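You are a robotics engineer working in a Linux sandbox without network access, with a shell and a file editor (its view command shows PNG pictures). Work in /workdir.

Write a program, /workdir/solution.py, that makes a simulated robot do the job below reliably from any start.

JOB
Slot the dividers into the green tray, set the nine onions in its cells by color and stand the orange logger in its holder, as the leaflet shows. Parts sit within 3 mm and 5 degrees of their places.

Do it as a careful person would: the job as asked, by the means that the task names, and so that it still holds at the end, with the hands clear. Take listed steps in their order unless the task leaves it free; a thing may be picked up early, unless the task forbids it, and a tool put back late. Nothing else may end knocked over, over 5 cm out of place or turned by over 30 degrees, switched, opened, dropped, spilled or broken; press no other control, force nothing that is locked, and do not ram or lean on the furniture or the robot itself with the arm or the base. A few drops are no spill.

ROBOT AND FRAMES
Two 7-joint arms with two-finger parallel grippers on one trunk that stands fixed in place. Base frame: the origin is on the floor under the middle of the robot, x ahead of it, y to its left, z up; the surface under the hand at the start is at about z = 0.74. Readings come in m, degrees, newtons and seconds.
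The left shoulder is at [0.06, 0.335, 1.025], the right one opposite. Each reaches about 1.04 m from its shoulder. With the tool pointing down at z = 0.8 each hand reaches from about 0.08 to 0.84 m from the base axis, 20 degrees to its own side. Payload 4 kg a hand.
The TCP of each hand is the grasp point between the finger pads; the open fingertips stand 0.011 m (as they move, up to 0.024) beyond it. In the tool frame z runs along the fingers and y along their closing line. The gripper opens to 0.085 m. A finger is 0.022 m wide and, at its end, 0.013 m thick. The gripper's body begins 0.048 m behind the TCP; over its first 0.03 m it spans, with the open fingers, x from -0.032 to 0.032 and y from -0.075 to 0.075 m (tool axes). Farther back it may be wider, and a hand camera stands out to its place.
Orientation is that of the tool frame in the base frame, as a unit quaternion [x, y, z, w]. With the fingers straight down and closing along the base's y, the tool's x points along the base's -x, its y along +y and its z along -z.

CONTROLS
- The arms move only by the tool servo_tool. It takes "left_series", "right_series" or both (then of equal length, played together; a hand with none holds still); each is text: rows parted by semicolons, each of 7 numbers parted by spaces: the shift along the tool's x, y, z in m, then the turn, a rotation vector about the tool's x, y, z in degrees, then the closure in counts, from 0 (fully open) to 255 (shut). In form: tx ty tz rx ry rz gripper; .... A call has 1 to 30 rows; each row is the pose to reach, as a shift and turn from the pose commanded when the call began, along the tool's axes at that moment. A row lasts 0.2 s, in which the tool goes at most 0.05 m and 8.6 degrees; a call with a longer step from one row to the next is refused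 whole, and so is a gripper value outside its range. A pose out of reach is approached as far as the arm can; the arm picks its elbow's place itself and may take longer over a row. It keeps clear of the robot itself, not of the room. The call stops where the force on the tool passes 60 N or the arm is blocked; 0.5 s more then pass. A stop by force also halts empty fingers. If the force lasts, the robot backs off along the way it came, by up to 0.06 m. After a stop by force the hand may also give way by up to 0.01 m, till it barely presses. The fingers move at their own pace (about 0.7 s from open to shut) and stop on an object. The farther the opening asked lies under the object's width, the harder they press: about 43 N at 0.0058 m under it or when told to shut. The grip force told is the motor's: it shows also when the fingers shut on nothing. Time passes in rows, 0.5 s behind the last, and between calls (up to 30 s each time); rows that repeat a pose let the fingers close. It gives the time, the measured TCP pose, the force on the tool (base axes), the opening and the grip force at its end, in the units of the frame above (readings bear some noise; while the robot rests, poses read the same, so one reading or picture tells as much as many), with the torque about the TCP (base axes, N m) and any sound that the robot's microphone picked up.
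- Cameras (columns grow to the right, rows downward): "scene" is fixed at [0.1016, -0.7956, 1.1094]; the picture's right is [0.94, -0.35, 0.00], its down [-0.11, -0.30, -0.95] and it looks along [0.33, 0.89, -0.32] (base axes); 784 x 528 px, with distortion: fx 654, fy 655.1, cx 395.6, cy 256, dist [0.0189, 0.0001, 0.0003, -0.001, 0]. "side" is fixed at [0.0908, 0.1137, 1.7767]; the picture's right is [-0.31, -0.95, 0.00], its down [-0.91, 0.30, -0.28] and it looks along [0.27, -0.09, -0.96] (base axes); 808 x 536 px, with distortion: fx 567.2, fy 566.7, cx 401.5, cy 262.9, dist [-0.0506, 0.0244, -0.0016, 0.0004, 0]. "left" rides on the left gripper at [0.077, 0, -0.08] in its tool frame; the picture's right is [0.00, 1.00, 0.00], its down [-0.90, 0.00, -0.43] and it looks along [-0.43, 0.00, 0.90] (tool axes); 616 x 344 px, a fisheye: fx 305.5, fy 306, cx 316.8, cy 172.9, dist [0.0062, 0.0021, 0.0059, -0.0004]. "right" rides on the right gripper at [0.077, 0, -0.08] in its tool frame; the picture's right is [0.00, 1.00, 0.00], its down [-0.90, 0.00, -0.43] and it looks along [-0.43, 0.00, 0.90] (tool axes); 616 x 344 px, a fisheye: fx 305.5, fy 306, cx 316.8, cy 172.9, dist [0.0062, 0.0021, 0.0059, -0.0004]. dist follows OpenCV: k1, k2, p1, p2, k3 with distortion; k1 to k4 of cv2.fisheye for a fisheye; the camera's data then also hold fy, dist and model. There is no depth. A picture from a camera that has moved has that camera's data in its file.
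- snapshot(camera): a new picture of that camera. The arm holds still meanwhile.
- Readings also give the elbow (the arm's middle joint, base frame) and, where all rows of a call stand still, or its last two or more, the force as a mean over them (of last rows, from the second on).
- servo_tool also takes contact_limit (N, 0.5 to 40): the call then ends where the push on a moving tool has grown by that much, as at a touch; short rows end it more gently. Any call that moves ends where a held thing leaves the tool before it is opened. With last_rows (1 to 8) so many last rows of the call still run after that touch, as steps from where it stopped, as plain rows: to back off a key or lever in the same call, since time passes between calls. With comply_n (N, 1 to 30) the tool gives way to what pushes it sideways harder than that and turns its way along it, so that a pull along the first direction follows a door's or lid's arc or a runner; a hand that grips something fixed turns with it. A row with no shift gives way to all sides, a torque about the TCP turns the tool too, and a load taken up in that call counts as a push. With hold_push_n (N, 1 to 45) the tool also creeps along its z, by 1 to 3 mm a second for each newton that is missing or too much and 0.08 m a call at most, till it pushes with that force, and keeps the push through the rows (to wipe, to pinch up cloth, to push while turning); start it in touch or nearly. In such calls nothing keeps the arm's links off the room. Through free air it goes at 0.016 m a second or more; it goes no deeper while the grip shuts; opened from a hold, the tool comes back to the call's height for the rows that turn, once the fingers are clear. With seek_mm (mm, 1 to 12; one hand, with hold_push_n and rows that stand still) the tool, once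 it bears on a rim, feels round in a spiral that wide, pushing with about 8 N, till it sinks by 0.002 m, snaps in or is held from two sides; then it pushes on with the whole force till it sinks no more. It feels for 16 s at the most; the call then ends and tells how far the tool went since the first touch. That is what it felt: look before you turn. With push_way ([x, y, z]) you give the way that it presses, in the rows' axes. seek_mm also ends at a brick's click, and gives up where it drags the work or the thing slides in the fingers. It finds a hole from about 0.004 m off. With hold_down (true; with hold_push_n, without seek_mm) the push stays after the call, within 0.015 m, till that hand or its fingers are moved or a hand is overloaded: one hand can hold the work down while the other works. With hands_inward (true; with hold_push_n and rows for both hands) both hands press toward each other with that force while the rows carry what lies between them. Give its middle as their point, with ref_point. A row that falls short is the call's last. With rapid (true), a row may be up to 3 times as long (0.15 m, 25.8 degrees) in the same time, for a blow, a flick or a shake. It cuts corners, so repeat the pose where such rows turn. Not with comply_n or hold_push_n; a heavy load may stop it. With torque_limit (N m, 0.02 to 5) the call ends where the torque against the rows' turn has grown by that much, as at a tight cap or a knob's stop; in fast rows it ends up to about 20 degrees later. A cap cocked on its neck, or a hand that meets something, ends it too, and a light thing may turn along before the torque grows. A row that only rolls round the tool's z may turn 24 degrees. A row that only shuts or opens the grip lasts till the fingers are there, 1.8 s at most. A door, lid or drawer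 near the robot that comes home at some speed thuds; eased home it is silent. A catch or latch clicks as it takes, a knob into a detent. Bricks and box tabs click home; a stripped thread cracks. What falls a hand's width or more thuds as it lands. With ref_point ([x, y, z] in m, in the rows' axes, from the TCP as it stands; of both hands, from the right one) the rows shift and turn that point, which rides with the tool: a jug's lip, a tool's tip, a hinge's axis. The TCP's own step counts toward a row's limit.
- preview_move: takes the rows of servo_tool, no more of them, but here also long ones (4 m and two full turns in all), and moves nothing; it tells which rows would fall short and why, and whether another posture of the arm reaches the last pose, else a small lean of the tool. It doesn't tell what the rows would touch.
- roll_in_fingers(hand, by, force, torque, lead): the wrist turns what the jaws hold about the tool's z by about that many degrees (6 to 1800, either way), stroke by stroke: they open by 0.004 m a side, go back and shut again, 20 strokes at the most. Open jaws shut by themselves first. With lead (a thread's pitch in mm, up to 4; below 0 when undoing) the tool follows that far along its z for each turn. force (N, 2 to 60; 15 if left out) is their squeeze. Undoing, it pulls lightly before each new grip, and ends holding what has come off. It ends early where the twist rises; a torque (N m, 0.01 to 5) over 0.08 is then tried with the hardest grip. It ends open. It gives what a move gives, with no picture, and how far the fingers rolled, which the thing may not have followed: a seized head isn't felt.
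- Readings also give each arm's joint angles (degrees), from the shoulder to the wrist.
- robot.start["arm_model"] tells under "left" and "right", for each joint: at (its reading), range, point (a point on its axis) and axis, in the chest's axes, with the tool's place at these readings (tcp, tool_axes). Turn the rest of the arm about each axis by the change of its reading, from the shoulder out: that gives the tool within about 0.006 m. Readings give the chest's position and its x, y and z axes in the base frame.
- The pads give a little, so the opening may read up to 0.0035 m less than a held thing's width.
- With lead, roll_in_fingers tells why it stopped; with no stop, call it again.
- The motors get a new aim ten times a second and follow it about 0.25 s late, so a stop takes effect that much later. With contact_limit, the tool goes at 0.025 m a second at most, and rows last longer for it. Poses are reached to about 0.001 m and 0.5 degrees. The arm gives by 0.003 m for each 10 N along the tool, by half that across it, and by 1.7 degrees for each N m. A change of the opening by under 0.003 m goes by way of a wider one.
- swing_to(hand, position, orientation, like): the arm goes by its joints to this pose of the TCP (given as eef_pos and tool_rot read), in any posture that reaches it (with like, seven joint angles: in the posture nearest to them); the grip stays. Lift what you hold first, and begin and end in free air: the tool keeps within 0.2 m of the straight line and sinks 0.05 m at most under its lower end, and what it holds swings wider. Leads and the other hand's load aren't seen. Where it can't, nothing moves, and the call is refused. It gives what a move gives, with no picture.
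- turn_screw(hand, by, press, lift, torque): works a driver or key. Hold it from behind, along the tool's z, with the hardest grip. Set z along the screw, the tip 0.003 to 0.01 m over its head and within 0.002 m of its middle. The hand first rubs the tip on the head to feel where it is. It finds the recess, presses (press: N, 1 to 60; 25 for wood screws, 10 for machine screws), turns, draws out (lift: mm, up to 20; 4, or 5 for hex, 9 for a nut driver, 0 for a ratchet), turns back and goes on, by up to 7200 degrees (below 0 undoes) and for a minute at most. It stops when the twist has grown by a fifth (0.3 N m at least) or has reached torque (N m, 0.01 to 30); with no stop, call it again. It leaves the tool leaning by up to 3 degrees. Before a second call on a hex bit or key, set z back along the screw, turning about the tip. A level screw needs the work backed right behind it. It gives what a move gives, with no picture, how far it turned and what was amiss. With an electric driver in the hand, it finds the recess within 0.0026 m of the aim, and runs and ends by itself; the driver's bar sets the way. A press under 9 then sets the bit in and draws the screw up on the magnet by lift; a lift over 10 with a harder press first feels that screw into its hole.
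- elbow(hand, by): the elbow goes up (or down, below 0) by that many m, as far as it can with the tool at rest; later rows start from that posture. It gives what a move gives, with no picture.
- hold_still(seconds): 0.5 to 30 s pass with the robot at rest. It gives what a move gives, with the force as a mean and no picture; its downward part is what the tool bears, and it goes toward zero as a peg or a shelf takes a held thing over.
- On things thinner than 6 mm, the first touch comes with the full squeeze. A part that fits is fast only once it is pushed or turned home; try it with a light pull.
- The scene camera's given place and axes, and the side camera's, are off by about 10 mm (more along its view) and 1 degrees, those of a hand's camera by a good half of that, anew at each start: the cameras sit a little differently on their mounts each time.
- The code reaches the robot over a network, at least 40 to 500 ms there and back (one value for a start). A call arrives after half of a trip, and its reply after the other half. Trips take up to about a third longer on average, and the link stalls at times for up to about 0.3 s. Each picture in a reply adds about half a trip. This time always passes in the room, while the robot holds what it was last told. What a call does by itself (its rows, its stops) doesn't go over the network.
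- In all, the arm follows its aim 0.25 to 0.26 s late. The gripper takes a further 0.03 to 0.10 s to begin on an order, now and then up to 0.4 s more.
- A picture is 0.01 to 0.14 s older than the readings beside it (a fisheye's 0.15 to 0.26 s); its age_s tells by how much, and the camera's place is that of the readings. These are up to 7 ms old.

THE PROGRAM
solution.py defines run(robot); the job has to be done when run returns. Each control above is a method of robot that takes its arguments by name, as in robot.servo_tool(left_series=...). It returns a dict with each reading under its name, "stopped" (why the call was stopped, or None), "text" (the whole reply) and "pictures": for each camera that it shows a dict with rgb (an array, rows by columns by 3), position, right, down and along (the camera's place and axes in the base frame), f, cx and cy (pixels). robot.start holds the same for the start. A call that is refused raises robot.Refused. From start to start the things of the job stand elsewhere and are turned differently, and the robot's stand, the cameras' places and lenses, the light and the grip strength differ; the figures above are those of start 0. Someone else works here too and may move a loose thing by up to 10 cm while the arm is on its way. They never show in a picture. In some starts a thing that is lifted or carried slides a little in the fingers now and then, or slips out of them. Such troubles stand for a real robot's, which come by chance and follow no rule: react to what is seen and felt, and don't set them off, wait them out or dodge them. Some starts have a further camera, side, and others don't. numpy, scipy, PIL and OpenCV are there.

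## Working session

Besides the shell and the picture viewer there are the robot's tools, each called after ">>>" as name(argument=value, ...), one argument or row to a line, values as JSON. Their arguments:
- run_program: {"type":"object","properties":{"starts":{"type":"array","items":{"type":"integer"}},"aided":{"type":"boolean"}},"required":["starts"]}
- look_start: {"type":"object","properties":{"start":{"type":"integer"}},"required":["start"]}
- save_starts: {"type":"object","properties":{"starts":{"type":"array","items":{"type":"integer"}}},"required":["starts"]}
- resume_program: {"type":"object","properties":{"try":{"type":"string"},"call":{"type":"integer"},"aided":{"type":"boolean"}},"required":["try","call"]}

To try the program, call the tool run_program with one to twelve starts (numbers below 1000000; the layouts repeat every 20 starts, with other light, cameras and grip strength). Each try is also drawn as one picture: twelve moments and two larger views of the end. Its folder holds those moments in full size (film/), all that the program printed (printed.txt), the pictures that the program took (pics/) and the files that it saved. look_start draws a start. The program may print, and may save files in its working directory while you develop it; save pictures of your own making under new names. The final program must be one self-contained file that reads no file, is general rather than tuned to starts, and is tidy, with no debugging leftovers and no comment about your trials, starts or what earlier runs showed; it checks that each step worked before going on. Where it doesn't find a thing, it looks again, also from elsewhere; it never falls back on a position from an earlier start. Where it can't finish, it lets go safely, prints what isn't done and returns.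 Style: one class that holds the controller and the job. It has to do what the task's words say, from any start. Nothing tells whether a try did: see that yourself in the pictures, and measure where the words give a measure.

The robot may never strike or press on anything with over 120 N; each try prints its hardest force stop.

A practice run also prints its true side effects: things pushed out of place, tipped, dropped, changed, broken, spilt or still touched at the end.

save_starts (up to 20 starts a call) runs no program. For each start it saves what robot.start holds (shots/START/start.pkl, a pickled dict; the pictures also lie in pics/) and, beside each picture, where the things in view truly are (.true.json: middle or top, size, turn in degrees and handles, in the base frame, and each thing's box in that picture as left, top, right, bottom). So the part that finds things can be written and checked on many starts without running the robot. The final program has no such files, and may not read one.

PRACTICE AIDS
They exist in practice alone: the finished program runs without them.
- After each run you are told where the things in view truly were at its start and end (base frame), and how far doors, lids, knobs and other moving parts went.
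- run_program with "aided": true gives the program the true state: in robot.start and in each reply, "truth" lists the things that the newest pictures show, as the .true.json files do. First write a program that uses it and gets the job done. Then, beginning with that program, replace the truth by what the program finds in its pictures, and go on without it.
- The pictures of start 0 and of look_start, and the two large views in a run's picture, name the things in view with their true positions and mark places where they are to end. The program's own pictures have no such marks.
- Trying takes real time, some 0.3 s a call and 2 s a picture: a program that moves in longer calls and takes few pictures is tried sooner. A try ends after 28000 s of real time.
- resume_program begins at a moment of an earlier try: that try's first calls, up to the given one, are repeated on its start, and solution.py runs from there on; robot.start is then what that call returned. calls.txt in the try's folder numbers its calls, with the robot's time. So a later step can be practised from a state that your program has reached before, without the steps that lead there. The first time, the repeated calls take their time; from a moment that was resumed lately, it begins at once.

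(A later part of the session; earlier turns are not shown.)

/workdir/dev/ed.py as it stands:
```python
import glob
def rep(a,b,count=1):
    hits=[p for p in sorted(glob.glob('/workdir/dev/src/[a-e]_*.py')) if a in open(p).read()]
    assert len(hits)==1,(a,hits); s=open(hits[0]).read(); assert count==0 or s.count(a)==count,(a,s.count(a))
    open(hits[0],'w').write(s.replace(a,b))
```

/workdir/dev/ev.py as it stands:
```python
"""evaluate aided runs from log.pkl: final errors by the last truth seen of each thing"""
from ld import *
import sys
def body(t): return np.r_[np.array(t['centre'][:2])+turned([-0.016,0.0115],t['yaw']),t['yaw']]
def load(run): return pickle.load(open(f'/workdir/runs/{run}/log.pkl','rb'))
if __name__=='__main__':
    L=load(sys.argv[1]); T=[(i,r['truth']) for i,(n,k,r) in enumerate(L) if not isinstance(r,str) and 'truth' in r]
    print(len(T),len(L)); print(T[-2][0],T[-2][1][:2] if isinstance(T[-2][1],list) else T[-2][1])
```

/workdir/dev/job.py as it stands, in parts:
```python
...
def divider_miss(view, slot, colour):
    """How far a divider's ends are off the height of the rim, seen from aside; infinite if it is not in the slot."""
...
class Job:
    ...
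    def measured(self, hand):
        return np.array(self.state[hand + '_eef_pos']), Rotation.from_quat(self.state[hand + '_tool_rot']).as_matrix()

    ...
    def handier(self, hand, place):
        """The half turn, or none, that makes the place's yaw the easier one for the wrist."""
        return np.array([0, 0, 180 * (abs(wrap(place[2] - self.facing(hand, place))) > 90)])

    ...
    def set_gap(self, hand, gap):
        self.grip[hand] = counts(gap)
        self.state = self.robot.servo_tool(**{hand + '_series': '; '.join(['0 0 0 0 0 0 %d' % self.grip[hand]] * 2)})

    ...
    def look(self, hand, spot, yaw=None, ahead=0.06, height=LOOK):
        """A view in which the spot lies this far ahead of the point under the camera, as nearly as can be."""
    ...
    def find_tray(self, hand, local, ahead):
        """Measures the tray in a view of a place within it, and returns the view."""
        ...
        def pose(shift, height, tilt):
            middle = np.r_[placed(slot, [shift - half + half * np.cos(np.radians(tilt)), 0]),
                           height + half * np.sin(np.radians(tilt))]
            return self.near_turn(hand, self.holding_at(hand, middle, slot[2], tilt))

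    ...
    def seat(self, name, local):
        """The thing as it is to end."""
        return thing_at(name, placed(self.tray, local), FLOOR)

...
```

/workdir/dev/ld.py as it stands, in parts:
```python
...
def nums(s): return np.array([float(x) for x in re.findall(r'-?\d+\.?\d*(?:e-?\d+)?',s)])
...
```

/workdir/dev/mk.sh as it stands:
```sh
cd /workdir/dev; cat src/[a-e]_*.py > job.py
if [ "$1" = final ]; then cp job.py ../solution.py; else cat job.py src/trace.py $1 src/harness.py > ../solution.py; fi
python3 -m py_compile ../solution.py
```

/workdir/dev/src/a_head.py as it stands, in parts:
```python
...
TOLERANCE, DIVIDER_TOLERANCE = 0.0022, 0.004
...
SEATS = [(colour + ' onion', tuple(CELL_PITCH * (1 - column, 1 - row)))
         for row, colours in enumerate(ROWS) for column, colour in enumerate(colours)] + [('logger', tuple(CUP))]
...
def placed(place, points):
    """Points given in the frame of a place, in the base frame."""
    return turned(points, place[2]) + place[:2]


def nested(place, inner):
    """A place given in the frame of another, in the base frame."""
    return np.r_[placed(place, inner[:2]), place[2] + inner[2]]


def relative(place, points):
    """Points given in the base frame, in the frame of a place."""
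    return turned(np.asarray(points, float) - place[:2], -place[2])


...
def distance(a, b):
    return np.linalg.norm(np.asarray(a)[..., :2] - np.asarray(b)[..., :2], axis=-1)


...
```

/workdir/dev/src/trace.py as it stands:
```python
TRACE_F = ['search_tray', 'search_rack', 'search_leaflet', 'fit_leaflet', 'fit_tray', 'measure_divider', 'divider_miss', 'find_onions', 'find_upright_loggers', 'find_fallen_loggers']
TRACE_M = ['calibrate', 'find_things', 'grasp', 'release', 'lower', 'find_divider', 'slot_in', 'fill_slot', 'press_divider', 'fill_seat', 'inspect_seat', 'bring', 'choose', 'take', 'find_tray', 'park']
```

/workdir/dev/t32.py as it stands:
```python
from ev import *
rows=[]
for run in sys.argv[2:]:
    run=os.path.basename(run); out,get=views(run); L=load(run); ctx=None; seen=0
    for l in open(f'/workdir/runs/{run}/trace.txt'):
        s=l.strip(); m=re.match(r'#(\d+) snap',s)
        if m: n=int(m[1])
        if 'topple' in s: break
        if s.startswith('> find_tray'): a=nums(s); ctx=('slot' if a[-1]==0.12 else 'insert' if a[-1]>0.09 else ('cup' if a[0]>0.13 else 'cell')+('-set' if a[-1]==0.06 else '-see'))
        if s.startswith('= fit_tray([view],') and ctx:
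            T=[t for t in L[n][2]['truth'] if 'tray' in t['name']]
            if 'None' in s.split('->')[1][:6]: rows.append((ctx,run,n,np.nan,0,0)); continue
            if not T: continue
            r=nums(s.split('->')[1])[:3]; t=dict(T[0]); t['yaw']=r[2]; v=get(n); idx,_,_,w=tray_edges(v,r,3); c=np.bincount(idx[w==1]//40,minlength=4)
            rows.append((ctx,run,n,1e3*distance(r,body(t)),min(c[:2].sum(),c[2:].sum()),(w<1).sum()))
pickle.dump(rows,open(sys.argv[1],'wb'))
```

```bash
cd /workdir/dev; python3 - <<'E'
from ed import rep
rep('''        across = np.add(local, [0, 0, 90])
        self.set_gap(hand, 0.085)
        view = self.find_tray(hand, across + self.handier(hand, nested(self.tray, across)), 0.12)
        return divider_miss(view, nested(self.tray, local), colour)
''','''        across = np.add(local, [0, 0, 90])
        across += self.handier(hand, nested(self.tray, across))
        self.set_gap(hand, 0.085)
        self.find_tray(hand, across[2])
        place = nested(self.tray, across)
        return divider_miss(self.look(hand, place, place[2], 0.12), nested(self.tray, local), colour)
''')
rep('''    def find_tray(self, hand, local, ahead):
        """Measures the tray in a view of a place within it, and returns the view."""
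        for attempt in range(4):
''','''    def find_tray(self, hand, turn, spot=(0, 0), ahead=0.0):
        """Measures the tray in a view of a spot within it, best its middle, and returns the view."""
        local = np.r_[spot, turn]
        for attempt in range(4):
''')
rep("self.find_tray(hand, local, half - 0.015)","self.find_tray(hand, local[2], local[:2], half - 0.015)")
rep("self.find_tray(hand, np.r_[local, turn], 0.06)","self.find_tray(hand, turn)")
rep("self.find_tray(stance.hand, np.r_[local, stance.pose[3] - self.tray[2]], ahead)","self.find_tray(stance.hand, stance.pose[3] - self.tray[2], local, ahead)")
rep("TOLERANCE, DIVIDER_TOLERANCE = 0.0022, 0.004","""# How far a thing may seem off its place; the slots and the cup hold theirs closer than they can be measured.
ONION_TOLERANCE, DIVIDER_TOLERANCE, LOGGER_TOLERANCE = 0.0022, 0.004, 0.006""")
rep('''                return thing.name == name and distance(thing.spot, seat.spot) < TOLERANCE
''','''                tolerance = LOGGER_TOLERANCE if name == 'logger' else ONION_TOLERANCE
                return thing.name == name and distance(thing.spot, seat.spot) < tolerance
''')
E
sh mk.sh
python3 - <<'E'
s=open('/workdir/dev/t32.py').read()
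s=s.replace("a=nums(s); ctx=('slot' if a[-1]==0.12 else 'insert' if a[-1]>0.09 else ('cup' if a[0]>0.13 else 'cell')+('-set' if a[-1]==0.06 else '-see'))","a=nums(s); ctx=('mid-held' if held else 'mid') if len(a)==1 else 'insert' if a[-1]>0.09 else 'cup-see' if a[1]>0.13 else 'cell-see'")
s=s.replace("        if 'topple' in s: break\n","        if 'topple' in s: break\n        if s.startswith('> grasp'): held=True\n        if s.startswith('> release') or s.startswith('> find_things'): held=False\n")
s=s.replace("(w<1).sum()))","(w<1).sum(),1e3*relative(body(t),r[:2])))")
open('/workdir/dev/t32.py','w').write(s)
E
cat > fin.py <<'E'
"""final errors (mm, tray frame) from the last truth of each thing in an aided run; retries"""
from ev import *
for run in sys.argv[1:]:
    run=os.path.basename(run); L=load(run); S=[r['truth'] for n,k,r in L if n=='snapshot' and not isinstance(r,str)]
    tr=open(f'/workdir/runs/{run}/trace.txt').read(); yaw=nums(re.findall(r'= fit_tray\(\[view\].*-> \[\[(.*?)\]',tr)[-2])[2]
    t=dict([t for T in S for t in T if 'tray' in t['name']][-1]); t['yaw']=yaw; tray=body(t); out=[]
    for name,local in SEATS:
        c=[t['centre'] for T in S[-12:] for t in T if name in t['name'] and distance(t['centre'],placed(tray,local))<0.03]
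        out.append(1e3*(relative(tray,c[-1][:2])-local) if c else np.array([np.nan]*2))
    out=np.array(out); print(run[4:],'err',np.linalg.norm(out,axis=1).round(1),'mean',np.nanmean(out,0).round(1),'lower',tr.count('> lower'),'slot_in',tr.count('> slot_in'),'press',tr.count('> press_div'),'miss',np.array([float(x) for x in re.findall(r'divider_miss.*-> (0\.\d+)',tr)])*1e3)
E
```

```text
(no output)
```

>>> run_program(
  starts=[123,140,142,144,147,149,150,155],
  aided=true,
)

```text
start 123: the program ran to its end; ended at 996 s after 476 calls; force stops 0; side effects: none; picture: runs/020_start123/film.png
truly, at the start (base frame, m): trial tray middle [0.353, 0.13, 0.758], turned -94.0 degrees; white divider middle [0.354, 0.398, 0.766], turned -29.0 degrees; blue divider middle [0.388, 0.461, 0.766], turned -29.0 degrees; white divider middle [0.337, 0.366, 0.766], turned -29.0 degrees; blue divider middle [0.371, 0.43, 0.766], turned -29.0 degrees; humidity logger middle [0.525, 0.222, 0.769], turned -90.0 degrees; small white onion middle [0.392, -0.182, 0.761], turned -94.0 degrees; small brown onion middle [0.565, -0.21, 0.762], turned -76.0 degrees; small red onion middle [0.302, -0.093, 0.761], turned 116.0 degrees; small brown onion middle [0.533, 0.013, 0.762], turned 8.0 degrees; small red onion middle [0.276, -0.205, 0.761], turned 133.0 degrees; small white onion middle [0.525, -0.091, 0.761], turned 124.0 degrees; small red onion middle [0.516, -0.293, 0.761], turned -119.0 degrees; small white onion middle [0.437, -0.087, 0.761], turned 139.0 degrees; small brown onion middle [0.373, -0.253, 0.762], turned 69.0 degrees; leaflet middle [0.718, 0.141, 0.873], turned -83.0 degrees
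truly, at the end (base frame, m): trial tray middle [0.355, 0.126, 0.758], turned -94.0 degrees; white divider middle [0.331, 0.144, 0.761], turned -94.0 degrees; blue divider middle [0.364, 0.102, 0.761], turned -4.0 degrees; white divider middle [0.404, 0.139, 0.761], turned -94.0 degrees; blue divider middle [0.37, 0.181, 0.761], turned -4.0 degrees; humidity logger middle [0.436, -0.002, 0.774], turned -141.0 degrees; small white onion middle [0.361, 0.06, 0.766], turned 112.0 degrees; small brown onion middle [0.294, 0.147, 0.767], turned -48.0 degrees; small red onion middle [0.446, 0.217, 0.766], turned 131.0 degrees; small brown onion middle [0.436, 0.057, 0.767], turned -7.0 degrees; small red onion middle [0.286, 0.066, 0.766], turned 158.0 degrees; small white onion middle [0.298, 0.226, 0.766], turned 131.0 degrees; small red onion middle [0.366, 0.141, 0.766], turned -92.0 degrees; small white onion middle [0.441, 0.136, 0.766], turned 144.0 degrees; small brown onion middle [0.373, 0.221, 0.767], turned 96.0 degrees; brown mailer left inner wall middle [0.363, -0.556, 0.741], turned to 0.0 degrees (shut 90.0, open 0.0)
truly, parts that move: brown mailer left inner wall turns from 90 (shut) to 0 (open) degrees: 0 at the start, 0 to 0 on the way, 0 at the end
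calls 477 secs 901 fails ["'the white onion is off its place')"]

start 140: the program ran to its end; ended at 888 s after 415 calls; force stops 0; side effects: none; picture: runs/020_start140/film.png
truly, at the start (base frame, m): trial tray middle [0.398, 0.107, 0.758], turned 88.0 degrees; white divider middle [0.374, 0.356, 0.766], turned -16.0 degrees; blue divider middle [0.393, 0.426, 0.766], turned -16.0 degrees; white divider middle [0.364, 0.322, 0.766], turned -16.0 degrees; blue divider middle [0.383, 0.391, 0.766], turned -16.0 degrees; humidity logger middle [0.528, 0.33, 0.769], turned 43.0 degrees; small white onion middle [0.386, -0.232, 0.761], turned -94.0 degrees; small brown onion middle [0.49, -0.328, 0.762], turned -83.0 degrees; small red onion middle [0.292, -0.09, 0.761], turned -109.0 degrees; small brown onion middle [0.496, -0.097, 0.762], turned -11.0 degrees; small red onion middle [0.267, -0.35, 0.761], turned -101.0 degrees; small white onion middle [0.502, -0.182, 0.761], turned 119.0 degrees; small red onion middle [0.392, -0.312, 0.761], turned -81.0 degrees; small white onion middle [0.386, -0.109, 0.761], turned 173.0 degrees; small brown onion middle [0.278, -0.202, 0.762], turned 48.0 degrees; leaflet middle [0.752, 0.022, 0.873], turned -93.0 degrees
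truly, at the end (base frame, m): trial tray middle [0.4, 0.103, 0.758], turned 88.0 degrees; white divider middle [0.425, 0.086, 0.761], turned -92.0 degrees; blue divider middle [0.39, 0.128, 0.761], turned -2.0 degrees; white divider middle [0.351, 0.089, 0.761], turned -92.0 degrees; blue divider middle [0.387, 0.047, 0.761], turned -2.0 degrees; humidity logger middle [0.316, 0.228, 0.774], turned -7.0 degrees; small white onion middle [0.391, 0.167, 0.766], turned -77.0 degrees; small brown onion middle [0.463, 0.085, 0.767], turned -44.0 degrees; small red onion middle [0.311, 0.011, 0.766], turned -92.0 degrees; small brown onion middle [0.318, 0.171, 0.767], turned -14.0 degrees; small red onion middle [0.389, 0.086, 0.766], turned -75.0 degrees; small white onion middle [0.46, 0.004, 0.766], turned 137.0 degrees; small red onion middle [0.466, 0.165, 0.766], turned -42.0 degrees; small white onion middle [0.314, 0.091, 0.766], turned 179.0 degrees; small brown onion middle [0.384, 0.008, 0.767], turned 75.0 degrees; air nozzle middle [0.369, 0.621, 0.763], turned 180.0 degrees
truly, parts that move: brown mailer left inner wall turns from 90 (shut) to 0 (open) degrees: 0 at the start, 0 to 0 on the way, 0 at the end
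calls 416 secs 819 fails []

start 142: the program ran to its end; ended at 889 s after 418 calls; force stops 0; side effects: none; picture: runs/020_start142/film.png
truly, at the start (base frame, m): trial tray middle [0.49, 0.008, 0.758], turned 2.0 degrees; white divider middle [0.443, 0.329, 0.766], turned 36.0 degrees; blue divider middle [0.401, 0.387, 0.766], turned 36.0 degrees; white divider middle [0.463, 0.3, 0.766], turned 36.0 degrees; blue divider middle [0.422, 0.358, 0.766], turned 36.0 degrees; humidity logger middle [0.622, 0.28, 0.769], turned 180.0 degrees; small white onion middle [0.472, -0.252, 0.761], turned -107.0 degrees; small brown onion middle [0.539, -0.345, 0.762], turned -113.0 degrees; small red onion middle [0.292, -0.173, 0.761], turned 58.0 degrees; small brown onion middle [0.486, -0.169, 0.762], turned 16.0 degrees; small red onion middle [0.416, -0.427, 0.761], turned 159.0 degrees; small white onion middle [0.702, -0.23, 0.761], turned 124.0 degrees; small red onion middle [0.405, -0.332, 0.761], turned 64.0 degrees; small white onion middle [0.397, -0.205, 0.761], turned 3.0 degrees; small brown onion middle [0.328, -0.291, 0.762], turned -166.0 degrees; wooden comb stand middle [0.432, 0.344, 0.75], turned -54.0 degrees
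truly, at the end (base frame, m): trial tray middle [0.494, 0.003, 0.758], turned 2.0 degrees; white divider middle [0.476, 0.051, 0.761], turned 2.0 degrees; blue divider middle [0.518, 0.015, 0.761], turned -88.0 degrees; white divider middle [0.479, -0.023, 0.761], turned 2.0 degrees; blue divider middle [0.438, 0.013, 0.761], turned -88.0 degrees; humidity logger middle [0.612, 0.098, 0.774], turned -170.0 degrees; small white onion middle [0.474, 0.088, 0.766], turned -66.0 degrees; small brown onion middle [0.556, 0.09, 0.767], turned -62.0 degrees; small red onion middle [0.478, 0.015, 0.766], turned 79.0 degrees; small brown onion middle [0.398, 0.01, 0.767], turned 8.0 degrees; small red onion middle [0.395, 0.084, 0.766], turned -140.0 degrees; small white onion middle [0.402, -0.064, 0.766], turned 167.0 degrees; small red onion middle [0.562, -0.056, 0.766], turned 116.0 degrees; small white onion middle [0.558, 0.017, 0.766], turned 34.0 degrees; small brown onion middle [0.48, -0.061, 0.767], turned -125.0 degrees; driver module middle [0.364, 0.571, 0.764], turned -90.0 degrees
truly, parts that move: brown mailer left inner wall turns from 90 (shut) to 0 (open) degrees: 0 at the start, 0 to 0 on the way, 0 at the end
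calls 419 secs 808 fails ["'the white divider slipped out of the fingers')"]

start 144: the program ran to its end; ended at 1060 s after 435 calls; force stops 0; side effects: none; picture: runs/020_start144/film.png
truly, at the start (base frame, m): trial tray middle [0.37, 0.119, 0.758], turned 174.0 degrees; white divider middle [0.379, 0.361, 0.766], turned 24.0 degrees; blue divider middle [0.349, 0.427, 0.766], turned 24.0 degrees; white divider middle [0.393, 0.328, 0.766], turned 24.0 degrees; blue divider middle [0.364, 0.394, 0.766], turned 24.0 degrees; humidity logger middle [0.583, 0.346, 0.769], turned 30.0 degrees; small white onion middle [0.4, -0.188, 0.761], turned 104.0 degrees; small brown onion middle [0.454, -0.269, 0.762], turned -102.0 degrees; small red onion middle [0.293, -0.074, 0.761], turned 121.0 degrees; small brown onion middle [0.478, -0.108, 0.762], turned 31.0 degrees; small red onion middle [0.26, -0.245, 0.761], turned 85.0 degrees; small white onion middle [0.549, -0.206, 0.761], turned -70.0 degrees; small red onion middle [0.326, -0.231, 0.761], turned 179.0 degrees; small white onion middle [0.385, -0.092, 0.761], turned 143.0 degrees; small brown onion middle [0.253, -0.157, 0.762], turned 54.0 degrees; leaflet middle [0.729, 0.045, 0.873], turned -92.0 degrees
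truly, at the end (base frame, m): trial tray middle [0.374, 0.118, 0.758], turned 174.0 degrees; white divider middle [0.385, 0.069, 0.761], turned -6.0 degrees; blue divider middle [0.349, 0.109, 0.761], turned -96.0 degrees; white divider middle [0.392, 0.142, 0.761], turned -6.0 degrees; blue divider middle [0.428, 0.102, 0.761], turned -95.0 degrees; humidity logger middle [0.243, 0.04, 0.774], turned -1.0 degrees; small white onion middle [0.382, 0.032, 0.766], turned 110.0 degrees; small brown onion middle [0.395, 0.18, 0.767], turned -69.0 degrees; small red onion middle [0.462, 0.024, 0.766], turned 126.0 degrees; small brown onion middle [0.468, 0.098, 0.767], turned 27.0 degrees; small red onion middle [0.388, 0.106, 0.766], turned 60.0 degrees; small white onion middle [0.474, 0.173, 0.766], turned 3.0 degrees; small red onion middle [0.315, 0.187, 0.766], turned -175.0 degrees; small white onion middle [0.309, 0.115, 0.766], turned 139.0 degrees; small brown onion middle [0.301, 0.04, 0.767], turned 69.0 degrees; brown mailer left inner wall middle [0.363, -0.556, 0.741], turned to 0.0 degrees (shut 90.0, open 0.0)
truly, parts that move: brown mailer left inner wall turns from 90 (shut) to 0 (open) degrees: 0 at the start, 0 to 0 on the way, 0 at the end
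calls 436 secs 861 fails ["'the brown onion is off its place')"]

start 147: the program ran to its end; ended at 986 s after 454 calls; force stops 0; side effects: none; picture: runs/020_start147/film.png
truly, at the start (base frame, m): trial tray middle [0.538, 0.11, 0.758], turned -87.0 degrees; white divider middle [0.495, 0.366, 0.766], turned 5.0 degrees; blue divider middle [0.489, 0.438, 0.766], turned 5.0 degrees; white divider middle [0.499, 0.33, 0.766], turned 5.0 degrees; blue divider middle [0.492, 0.402, 0.766], turned 5.0 degrees; humidity logger middle [0.777, 0.331, 0.769], turned -133.0 degrees; small white onion middle [0.436, -0.218, 0.761], turned -118.0 degrees; small brown onion middle [0.574, -0.302, 0.762], turned -96.0 degrees; small red onion middle [0.38, -0.103, 0.761], turned -151.0 degrees; small brown onion middle [0.545, -0.09, 0.762], turned -8.0 degrees; small red onion middle [0.454, -0.402, 0.761], turned 169.0 degrees; small white onion middle [0.666, -0.153, 0.761], turned 176.0 degrees; small red onion middle [0.386, -0.313, 0.761], turned -26.0 degrees; small white onion middle [0.469, -0.108, 0.761], turned 65.0 degrees; small brown onion middle [0.356, -0.198, 0.762], turned 90.0 degrees; wooden comb stand middle [0.494, 0.384, 0.75], turned -85.0 degrees
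truly, at the end (base frame, m): trial tray middle [0.539, 0.106, 0.758], turned -87.0 degrees; white divider middle [0.586, 0.125, 0.761], turned -87.0 degrees; blue divider middle [0.551, 0.082, 0.761], turned 3.0 degrees; white divider middle [0.512, 0.12, 0.761], turned -87.0 degrees; blue divider middle [0.547, 0.162, 0.761], turned 3.0 degrees; humidity logger middle [0.635, -0.011, 0.774], turned 177.0 degrees; small white onion middle [0.47, 0.199, 0.766], turned -94.0 degrees; small brown onion middle [0.474, 0.118, 0.767], turned -54.0 degrees; small red onion middle [0.619, 0.206, 0.766], turned -139.0 degrees; small brown onion middle [0.629, 0.045, 0.767], turned -3.0 degrees; small red onion middle [0.549, 0.122, 0.766], turned -137.0 degrees; small white onion middle [0.553, 0.042, 0.766], turned -180.0 degrees; small red onion middle [0.481, 0.039, 0.766], turned 18.0 degrees; small white onion middle [0.623, 0.125, 0.766], turned 77.0 degrees; small brown onion middle [0.545, 0.203, 0.767], turned 34.0 degrees; driver module middle [0.414, 0.621, 0.764], turned -90.0 degrees
truly, parts that move: brown mailer left inner wall turns from 90 (shut) to 0 (open) degrees: 0 at the start, 0 to 0 on the way, 0 at the end
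calls 455 secs 906 fails ["'the brown onion is off its place')", "'the white divider slipped out of the fingers')"]

start 149: the program ran to its end; ended at 899 s after 416 calls; force stops 0; side effects: none; picture: runs/020_start149/film.png
truly, at the start (base frame, m): trial tray middle [0.404, 0.114, 0.758], turned -171.0 degrees; white divider middle [0.422, 0.345, 0.766], turned 17.0 degrees; blue divider middle [0.401, 0.414, 0.766], turned 17.0 degrees; white divider middle [0.432, 0.31, 0.766], turned 17.0 degrees; blue divider middle [0.411, 0.379, 0.766], turned 17.0 degrees; humidity logger middle [0.588, 0.304, 0.769], turned 146.0 degrees; small white onion middle [0.391, -0.228, 0.761], turned -97.0 degrees; small brown onion middle [0.472, -0.234, 0.762], turned -108.0 degrees; small red onion middle [0.266, -0.108, 0.761], turned 147.0 degrees; small brown onion middle [0.474, -0.146, 0.762], turned 27.0 degrees; small red onion middle [0.327, -0.381, 0.761], turned -120.0 degrees; small white onion middle [0.64, -0.229, 0.761], turned 73.0 degrees; small red onion middle [0.406, -0.397, 0.761], turned 64.0 degrees; small white onion middle [0.362, -0.129, 0.761], turned 155.0 degrees; small brown onion middle [0.305, -0.214, 0.762], turned 66.0 degrees; leaflet middle [0.764, 0.116, 0.873], turned -91.0 degrees
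truly, at the end (base frame, m): trial tray middle [0.407, 0.111, 0.758], turned -172.0 degrees; white divider middle [0.43, 0.066, 0.761], turned 8.0 degrees; blue divider middle [0.385, 0.096, 0.761], turned -82.0 degrees; white divider middle [0.419, 0.138, 0.761], turned 8.0 degrees; blue divider middle [0.464, 0.108, 0.761], turned -82.0 degrees; humidity logger middle [0.301, 0.004, 0.774], turned 156.0 degrees; small white onion middle [0.434, 0.029, 0.766], turned -78.0 degrees; small brown onion middle [0.505, 0.113, 0.767], turned -61.0 degrees; small red onion middle [0.513, 0.04, 0.766], turned 176.0 degrees; small brown onion middle [0.413, 0.176, 0.767], turned 65.0 degrees; small red onion middle [0.335, 0.164, 0.766], turned -53.0 degrees; small white onion middle [0.346, 0.09, 0.766], turned 120.0 degrees; small red onion middle [0.424, 0.102, 0.766], turned 130.0 degrees; small white onion middle [0.493, 0.187, 0.766], turned -178.0 degrees; small brown onion middle [0.355, 0.017, 0.767], turned 95.0 degrees; air nozzle middle [0.369, 0.621, 0.763], turned 180.0 degrees
truly, parts that move: brown mailer left inner wall turns from 90 (shut) to 0 (open) degrees: 0 at the start, 0 to 0 on the way, 0 at the end
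calls 417 secs 787 fails []

start 150: the program ran to its end; ended at 916 s after 411 calls; force stops 0; side effects: none; picture: runs/020_start150/film.png
truly, at the start (base frame, m): trial tray middle [0.538, 0.129, 0.758], turned -91.0 degrees; white divider middle [0.5, 0.409, 0.766], turned 32.0 degrees; blue divider middle [0.462, 0.47, 0.766], turned 32.0 degrees; white divider middle [0.519, 0.378, 0.766], turned 32.0 degrees; blue divider middle [0.481, 0.44, 0.766], turned 32.0 degrees; humidity logger middle [0.701, 0.461, 0.769], turned 48.0 degrees; small white onion middle [0.474, -0.166, 0.761], turned -100.0 degrees; small brown onion middle [0.607, -0.23, 0.762], turned -72.0 degrees; small red onion middle [0.391, -0.066, 0.761], turned 143.0 degrees; small brown onion middle [0.597, -0.069, 0.762], turned 5.0 degrees; small red onion middle [0.358, -0.329, 0.761], turned 117.0 degrees; small white onion middle [0.633, -0.148, 0.761], turned 92.0 degrees; small red onion middle [0.518, -0.275, 0.761], turned 44.0 degrees; small white onion middle [0.482, -0.066, 0.761], turned 143.0 degrees; small brown onion middle [0.388, -0.15, 0.762], turned 153.0 degrees; wooden comb stand middle [0.49, 0.424, 0.75], turned -58.0 degrees
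truly, at the end (base frame, m): trial tray middle [0.54, 0.126, 0.758], turned -92.0 degrees; white divider middle [0.588, 0.141, 0.761], turned -92.0 degrees; blue divider middle [0.55, 0.102, 0.761], turned -2.0 degrees; white divider middle [0.514, 0.143, 0.761], turned -92.0 degrees; blue divider middle [0.552, 0.182, 0.761], turned -2.0 degrees; humidity logger middle [0.626, 0.001, 0.774], turned -12.0 degrees; small white onion middle [0.479, 0.224, 0.766], turned -93.0 degrees; small brown onion middle [0.477, 0.145, 0.767], turned -43.0 degrees; small red onion middle [0.628, 0.218, 0.766], turned -129.0 degrees; small brown onion middle [0.553, 0.223, 0.767], turned 0.0 degrees; small red onion middle [0.55, 0.14, 0.766], turned 156.0 degrees; small white onion middle [0.55, 0.062, 0.766], turned 112.0 degrees; small red onion middle [0.475, 0.065, 0.766], turned 74.0 degrees; small white onion middle [0.624, 0.139, 0.766], turned 140.0 degrees; small brown onion middle [0.622, 0.058, 0.767], turned 170.0 degrees; brown mailer left front ear middle [0.377, -0.636, 0.741], turned to -0.0 degrees (shut 90.0, open 0.0)
truly, parts that move: brown mailer left front ear turns from 90 (shut) to 0 (open) degrees: -0 at the start, -0 to -0 on the way, -0 at the end
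calls 412 secs 792 fails []

start 155: the program ran to its end; ended at 859 s after 397 calls; force stops 0; side effects: none; picture: runs/020_start155/film.png
truly, at the start (base frame, m): trial tray middle [0.442, 0.135, 0.758], turned 171.0 degrees; white divider middle [0.454, 0.39, 0.766], turned -3.0 degrees; blue divider middle [0.458, 0.461, 0.766], turned -3.0 degrees; white divider middle [0.452, 0.354, 0.766], turned -3.0 degrees; blue divider middle [0.456, 0.426, 0.766], turned -3.0 degrees; humidity logger middle [0.677, 0.467, 0.769], turned -82.0 degrees; small white onion middle [0.451, -0.164, 0.761], turned -7.0 degrees; small brown onion middle [0.524, -0.277, 0.762], turned -104.0 degrees; small red onion middle [0.356, -0.081, 0.761], turned 11.0 degrees; small brown onion middle [0.61, -0.06, 0.762], turned 7.0 degrees; small red onion middle [0.485, -0.373, 0.761], turned -10.0 degrees; small white onion middle [0.541, -0.145, 0.761], turned 25.0 degrees; small red onion middle [0.437, -0.295, 0.761], turned -42.0 degrees; small white onion middle [0.461, -0.048, 0.761], turned 86.0 degrees; small brown onion middle [0.295, -0.202, 0.762], turned -139.0 degrees; wooden comb stand middle [0.455, 0.408, 0.75], turned -93.0 degrees
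truly, at the end (base frame, m): trial tray middle [0.444, 0.131, 0.758], turned 171.0 degrees; white divider middle [0.452, 0.081, 0.761], turned -9.0 degrees; blue divider middle [0.418, 0.124, 0.761], turned -99.0 degrees; white divider middle [0.464, 0.154, 0.761], turned -9.0 degrees; blue divider middle [0.497, 0.111, 0.761], turned -99.0 degrees; humidity logger middle [0.309, 0.061, 0.774], turned 147.0 degrees; small white onion middle [0.379, 0.13, 0.766], turned -15.0 degrees; small brown onion middle [0.538, 0.106, 0.767], turned -74.0 degrees; small red onion middle [0.526, 0.032, 0.766], turned 2.0 degrees; small brown onion middle [0.367, 0.057, 0.767], turned -13.0 degrees; small red onion middle [0.391, 0.202, 0.766], turned 42.0 degrees; small white onion middle [0.445, 0.043, 0.766], turned 21.0 degrees; small red onion middle [0.458, 0.119, 0.766], turned -11.0 degrees; small white onion middle [0.548, 0.177, 0.766], turned 88.0 degrees; small brown onion middle [0.472, 0.189, 0.767], turned -128.0 degrees; driver module middle [0.364, 0.671, 0.764], turned -90.0 degrees
truly, parts that move: brown mailer left inner wall turns from 90 (shut) to 0 (open) degrees: 0 at the start, 0 to 0 on the way, 0 at the end; brown mailer left front ear turns from 90 (shut) to 0 (open) degrees: -0 at the start, -0 to -0 on the way, -0 at the end
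calls 398 secs 761 fails []
```

```bash
cd /workdir/dev; export OMP_NUM_THREADS=1; python3 fin.py ../runs/020_*; python3 t32.py /tmp/a.pkl ../runs/020_start1{23,40,42,44} & python3 t32.py /tmp/b.pkl ../runs/020_start1{47,49,50,55}; wait; python3 - <<'E'
import pickle,numpy as np
R=pickle.load(open('/tmp/a.pkl','rb'))+pickle.load(open('/tmp/b.pkl','rb'))
for k in sorted({r[0] for r in R}):
    e=np.array([r[6] for r in R if r[0]==k and len(r)>6]); print(k,len(e),'none',sum(len(r)==6 for r in R if r[0]==k),'mean',e.mean(0).round(2),'sd',e.std(0).round(2),np.percentile(np.linalg.norm(e-e.mean(0),axis=1),[50,90,100]).round(1))
E
cat ev2.py | head -20
```

```text
start123 err [1.  0.4 1.8 1.6 1.6 0.3 2.2 0.6 1.5 0.6] mean [-0.  -0.8] lower 14 slot_in 4 press 0 miss [0.8 0.4 0.4 0.4]
start140 err [1.2 0.7 0.6 0.4 1.8 0.9 1.2 1.2 1.4 1.7] mean [ 0.1 -0.7] lower 11 slot_in 4 press 0 miss [1.2 0.4 0.4 0.4]
start142 err [1.9 0.5 0.6 0.6 1.3 0.6 1.7 1.1 1.4 0.5] mean [ 0.5 -0.2] lower 10 slot_in 4 press 0 miss [0.4 0.4 0.4 1.2]
start144 err [1.3 0.8 0.9 2.2 1.3 0.9 1.5 1.7 2.7 0.8] mean [ 0.7 -1. ] lower 12 slot_in 4 press 0 miss [1.6 0.8 1.2 1.2]
start147 err [2.1 1.7 0.6 1.2 0.9 0.6 1.  1.8 1.4 1.1] mean [ 0.4 -0.5] lower 12 slot_in 4 press 0 miss [1.2 1.2 0.4 1.2]
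start149 err [1.  1.2 1.3 0.8 0.5 1.4 0.5 1.2 0.3 1.7] mean [ 0.1 -0.1] lower 12 slot_in 4 press 0 miss [1.2 0.8 1.2 0.4]
start150 err [1.9 2.  1.3 0.7 2.6 2.2 1.  1.4 1.7 0.5] mean [ 0.1 -1.1] lower 10 slot_in 4 press 0 miss [1.2 0.8 0.8 1.2]
start155 err [0.4 1.6 1.  0.2 1.9 1.9 0.9 2.6 0.8 0.2] mean [-0.2 -0.1] lower 10 slot_in 4 press 0 miss [1.2 0.4 0.4 1.6]
cell-see 224 none 0 mean [ 0.3  -0.64] sd [0.36 0.46] [0.5 0.9 1.3]
cup-see 24 none 0 mean [-0.22 -0.39] sd [0.91 0.52] [0.9 1.4 2.2]
insert 36 none 8 mean [ 0.37 -0.58] sd [0.36 0.46] [0.5 0.8 1.1]
mid 64 none 0 mean [ 0.41 -0.58] sd [0.38 0.47] [0.6 0.8 1.2]
mid-held 88 none 0 mean [ 0.43 -0.64] sd [0.41 0.5 ] [0.6 0.9 1.3]
from ev import *
def inspections(run):
    L=load(run); lines=open(f'/workdir/runs/{run}/trace.txt').read().splitlines(); out=[]
    for i,l in enumerate(lines):
        m=re.match(r'\s*> inspect_seat\((\w+)( onion)?, (.*)\)',l)
        if not m: continue
        j=i
        while not lines[j].strip().startswith(('< inspect_seat','! inspect_seat')): j+=1
        blk=lines[i:j+1]; snaps=[int(re.match(r'\s*#(\d+)',b)[1]) for b in blk if 'snap' in b]
        ft=[b for b in blk if 'fit_tray' in b and 'None]' in b]
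        if not ft: continue
        tray=nums(ft[-1].split('->')[1])[:3]; seat=placed(tray,nums(m[3]))
        th=[(n,np.array([float(x),float(y)]),float(r)) for b in blk if '= find_' in b for n,x,y,r in re.findall(r'<(\w+) (\S+) (\S+) z\S+ r([\d.]+)',b)]
        th=[t for t in th if distance(t[1],seat)<.025]
        T=L[snaps[-1]][2].get('truth',[]); t=[t for t in T if ('onion' in t['name'] or 'logger' in t['name']) and distance(t['centre'],seat)<.025]
        out.append(SimpleNamespace(name=m[1],snaps=snaps,tray=tray,seat=seat,meas=th[-1] if th else None,true=t[0] if t else None,res=lines[j].strip()))
    return out
if __name__=='__main__':
  for run in sys.argv[1:]:
    for k in inspections(run):
```

```bash
cd /workdir/dev; ls; ls ../runs | tail -20; wc -l src/*.py; cat mk.sh
```

```text
base.py
col.py
ed.py
ev.py
ev2.py
fin.py
fit1.py
fit2.py
fit3.py
geo.py
job.py
ld.py
lf.py
m1.py
m2.py
m3.py
m4.py
mk.sh
mont.py
off.py
onions.pkl
rob.py
src
src_v1
t1.py
t10.py
t11.py
t12.py
t13.py
t14.py
t15.py
t16.py
t17.py
t18.py
t19.py
t2.py
t20.py
t21.py
t22.py
t23.py
t24.py
t25.py
t26.py
t27.py
t28.py
t29.py
t3.py
t30.py
t31.py
t32.py
t33.py
t4.py
t5.py
t6.py
t7.py
t8.py
t9.py
tr.py
x1.py
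x2.py
x3.py
x4.py
x5.py
x_eef_R.pkl
x_eef_chroma.pkl
x_given_R.pkl
x_given_chroma.pkl
x_mix_R.pkl
x_mix_chroma.pkl
017_start104
017_start106
017_start111
017_start112
019_start104
019_start105
019_start107
019_start108
019_start116
019_start119
019_start123
019_start137
020_start123
020_start140
020_start142
020_start144
020_start147
020_start149
020_start150
020_start155
  140 src/a_head.py
  437 src/b_vision.py
   55 src/c_geom.py
  268 src/d_robot.py
  401 src/e_job.py
   67 src/harness.py
    2 src/trace.py
 1370 total
cd /workdir/dev; cat src/[a-e]_*.py > job.py
if [ "$1" = final ]; then cp job.py ../solution.py; else cat job.py src/trace.py $1 src/harness.py > ../solution.py; fi
python3 -m py_compile ../solution.py
```

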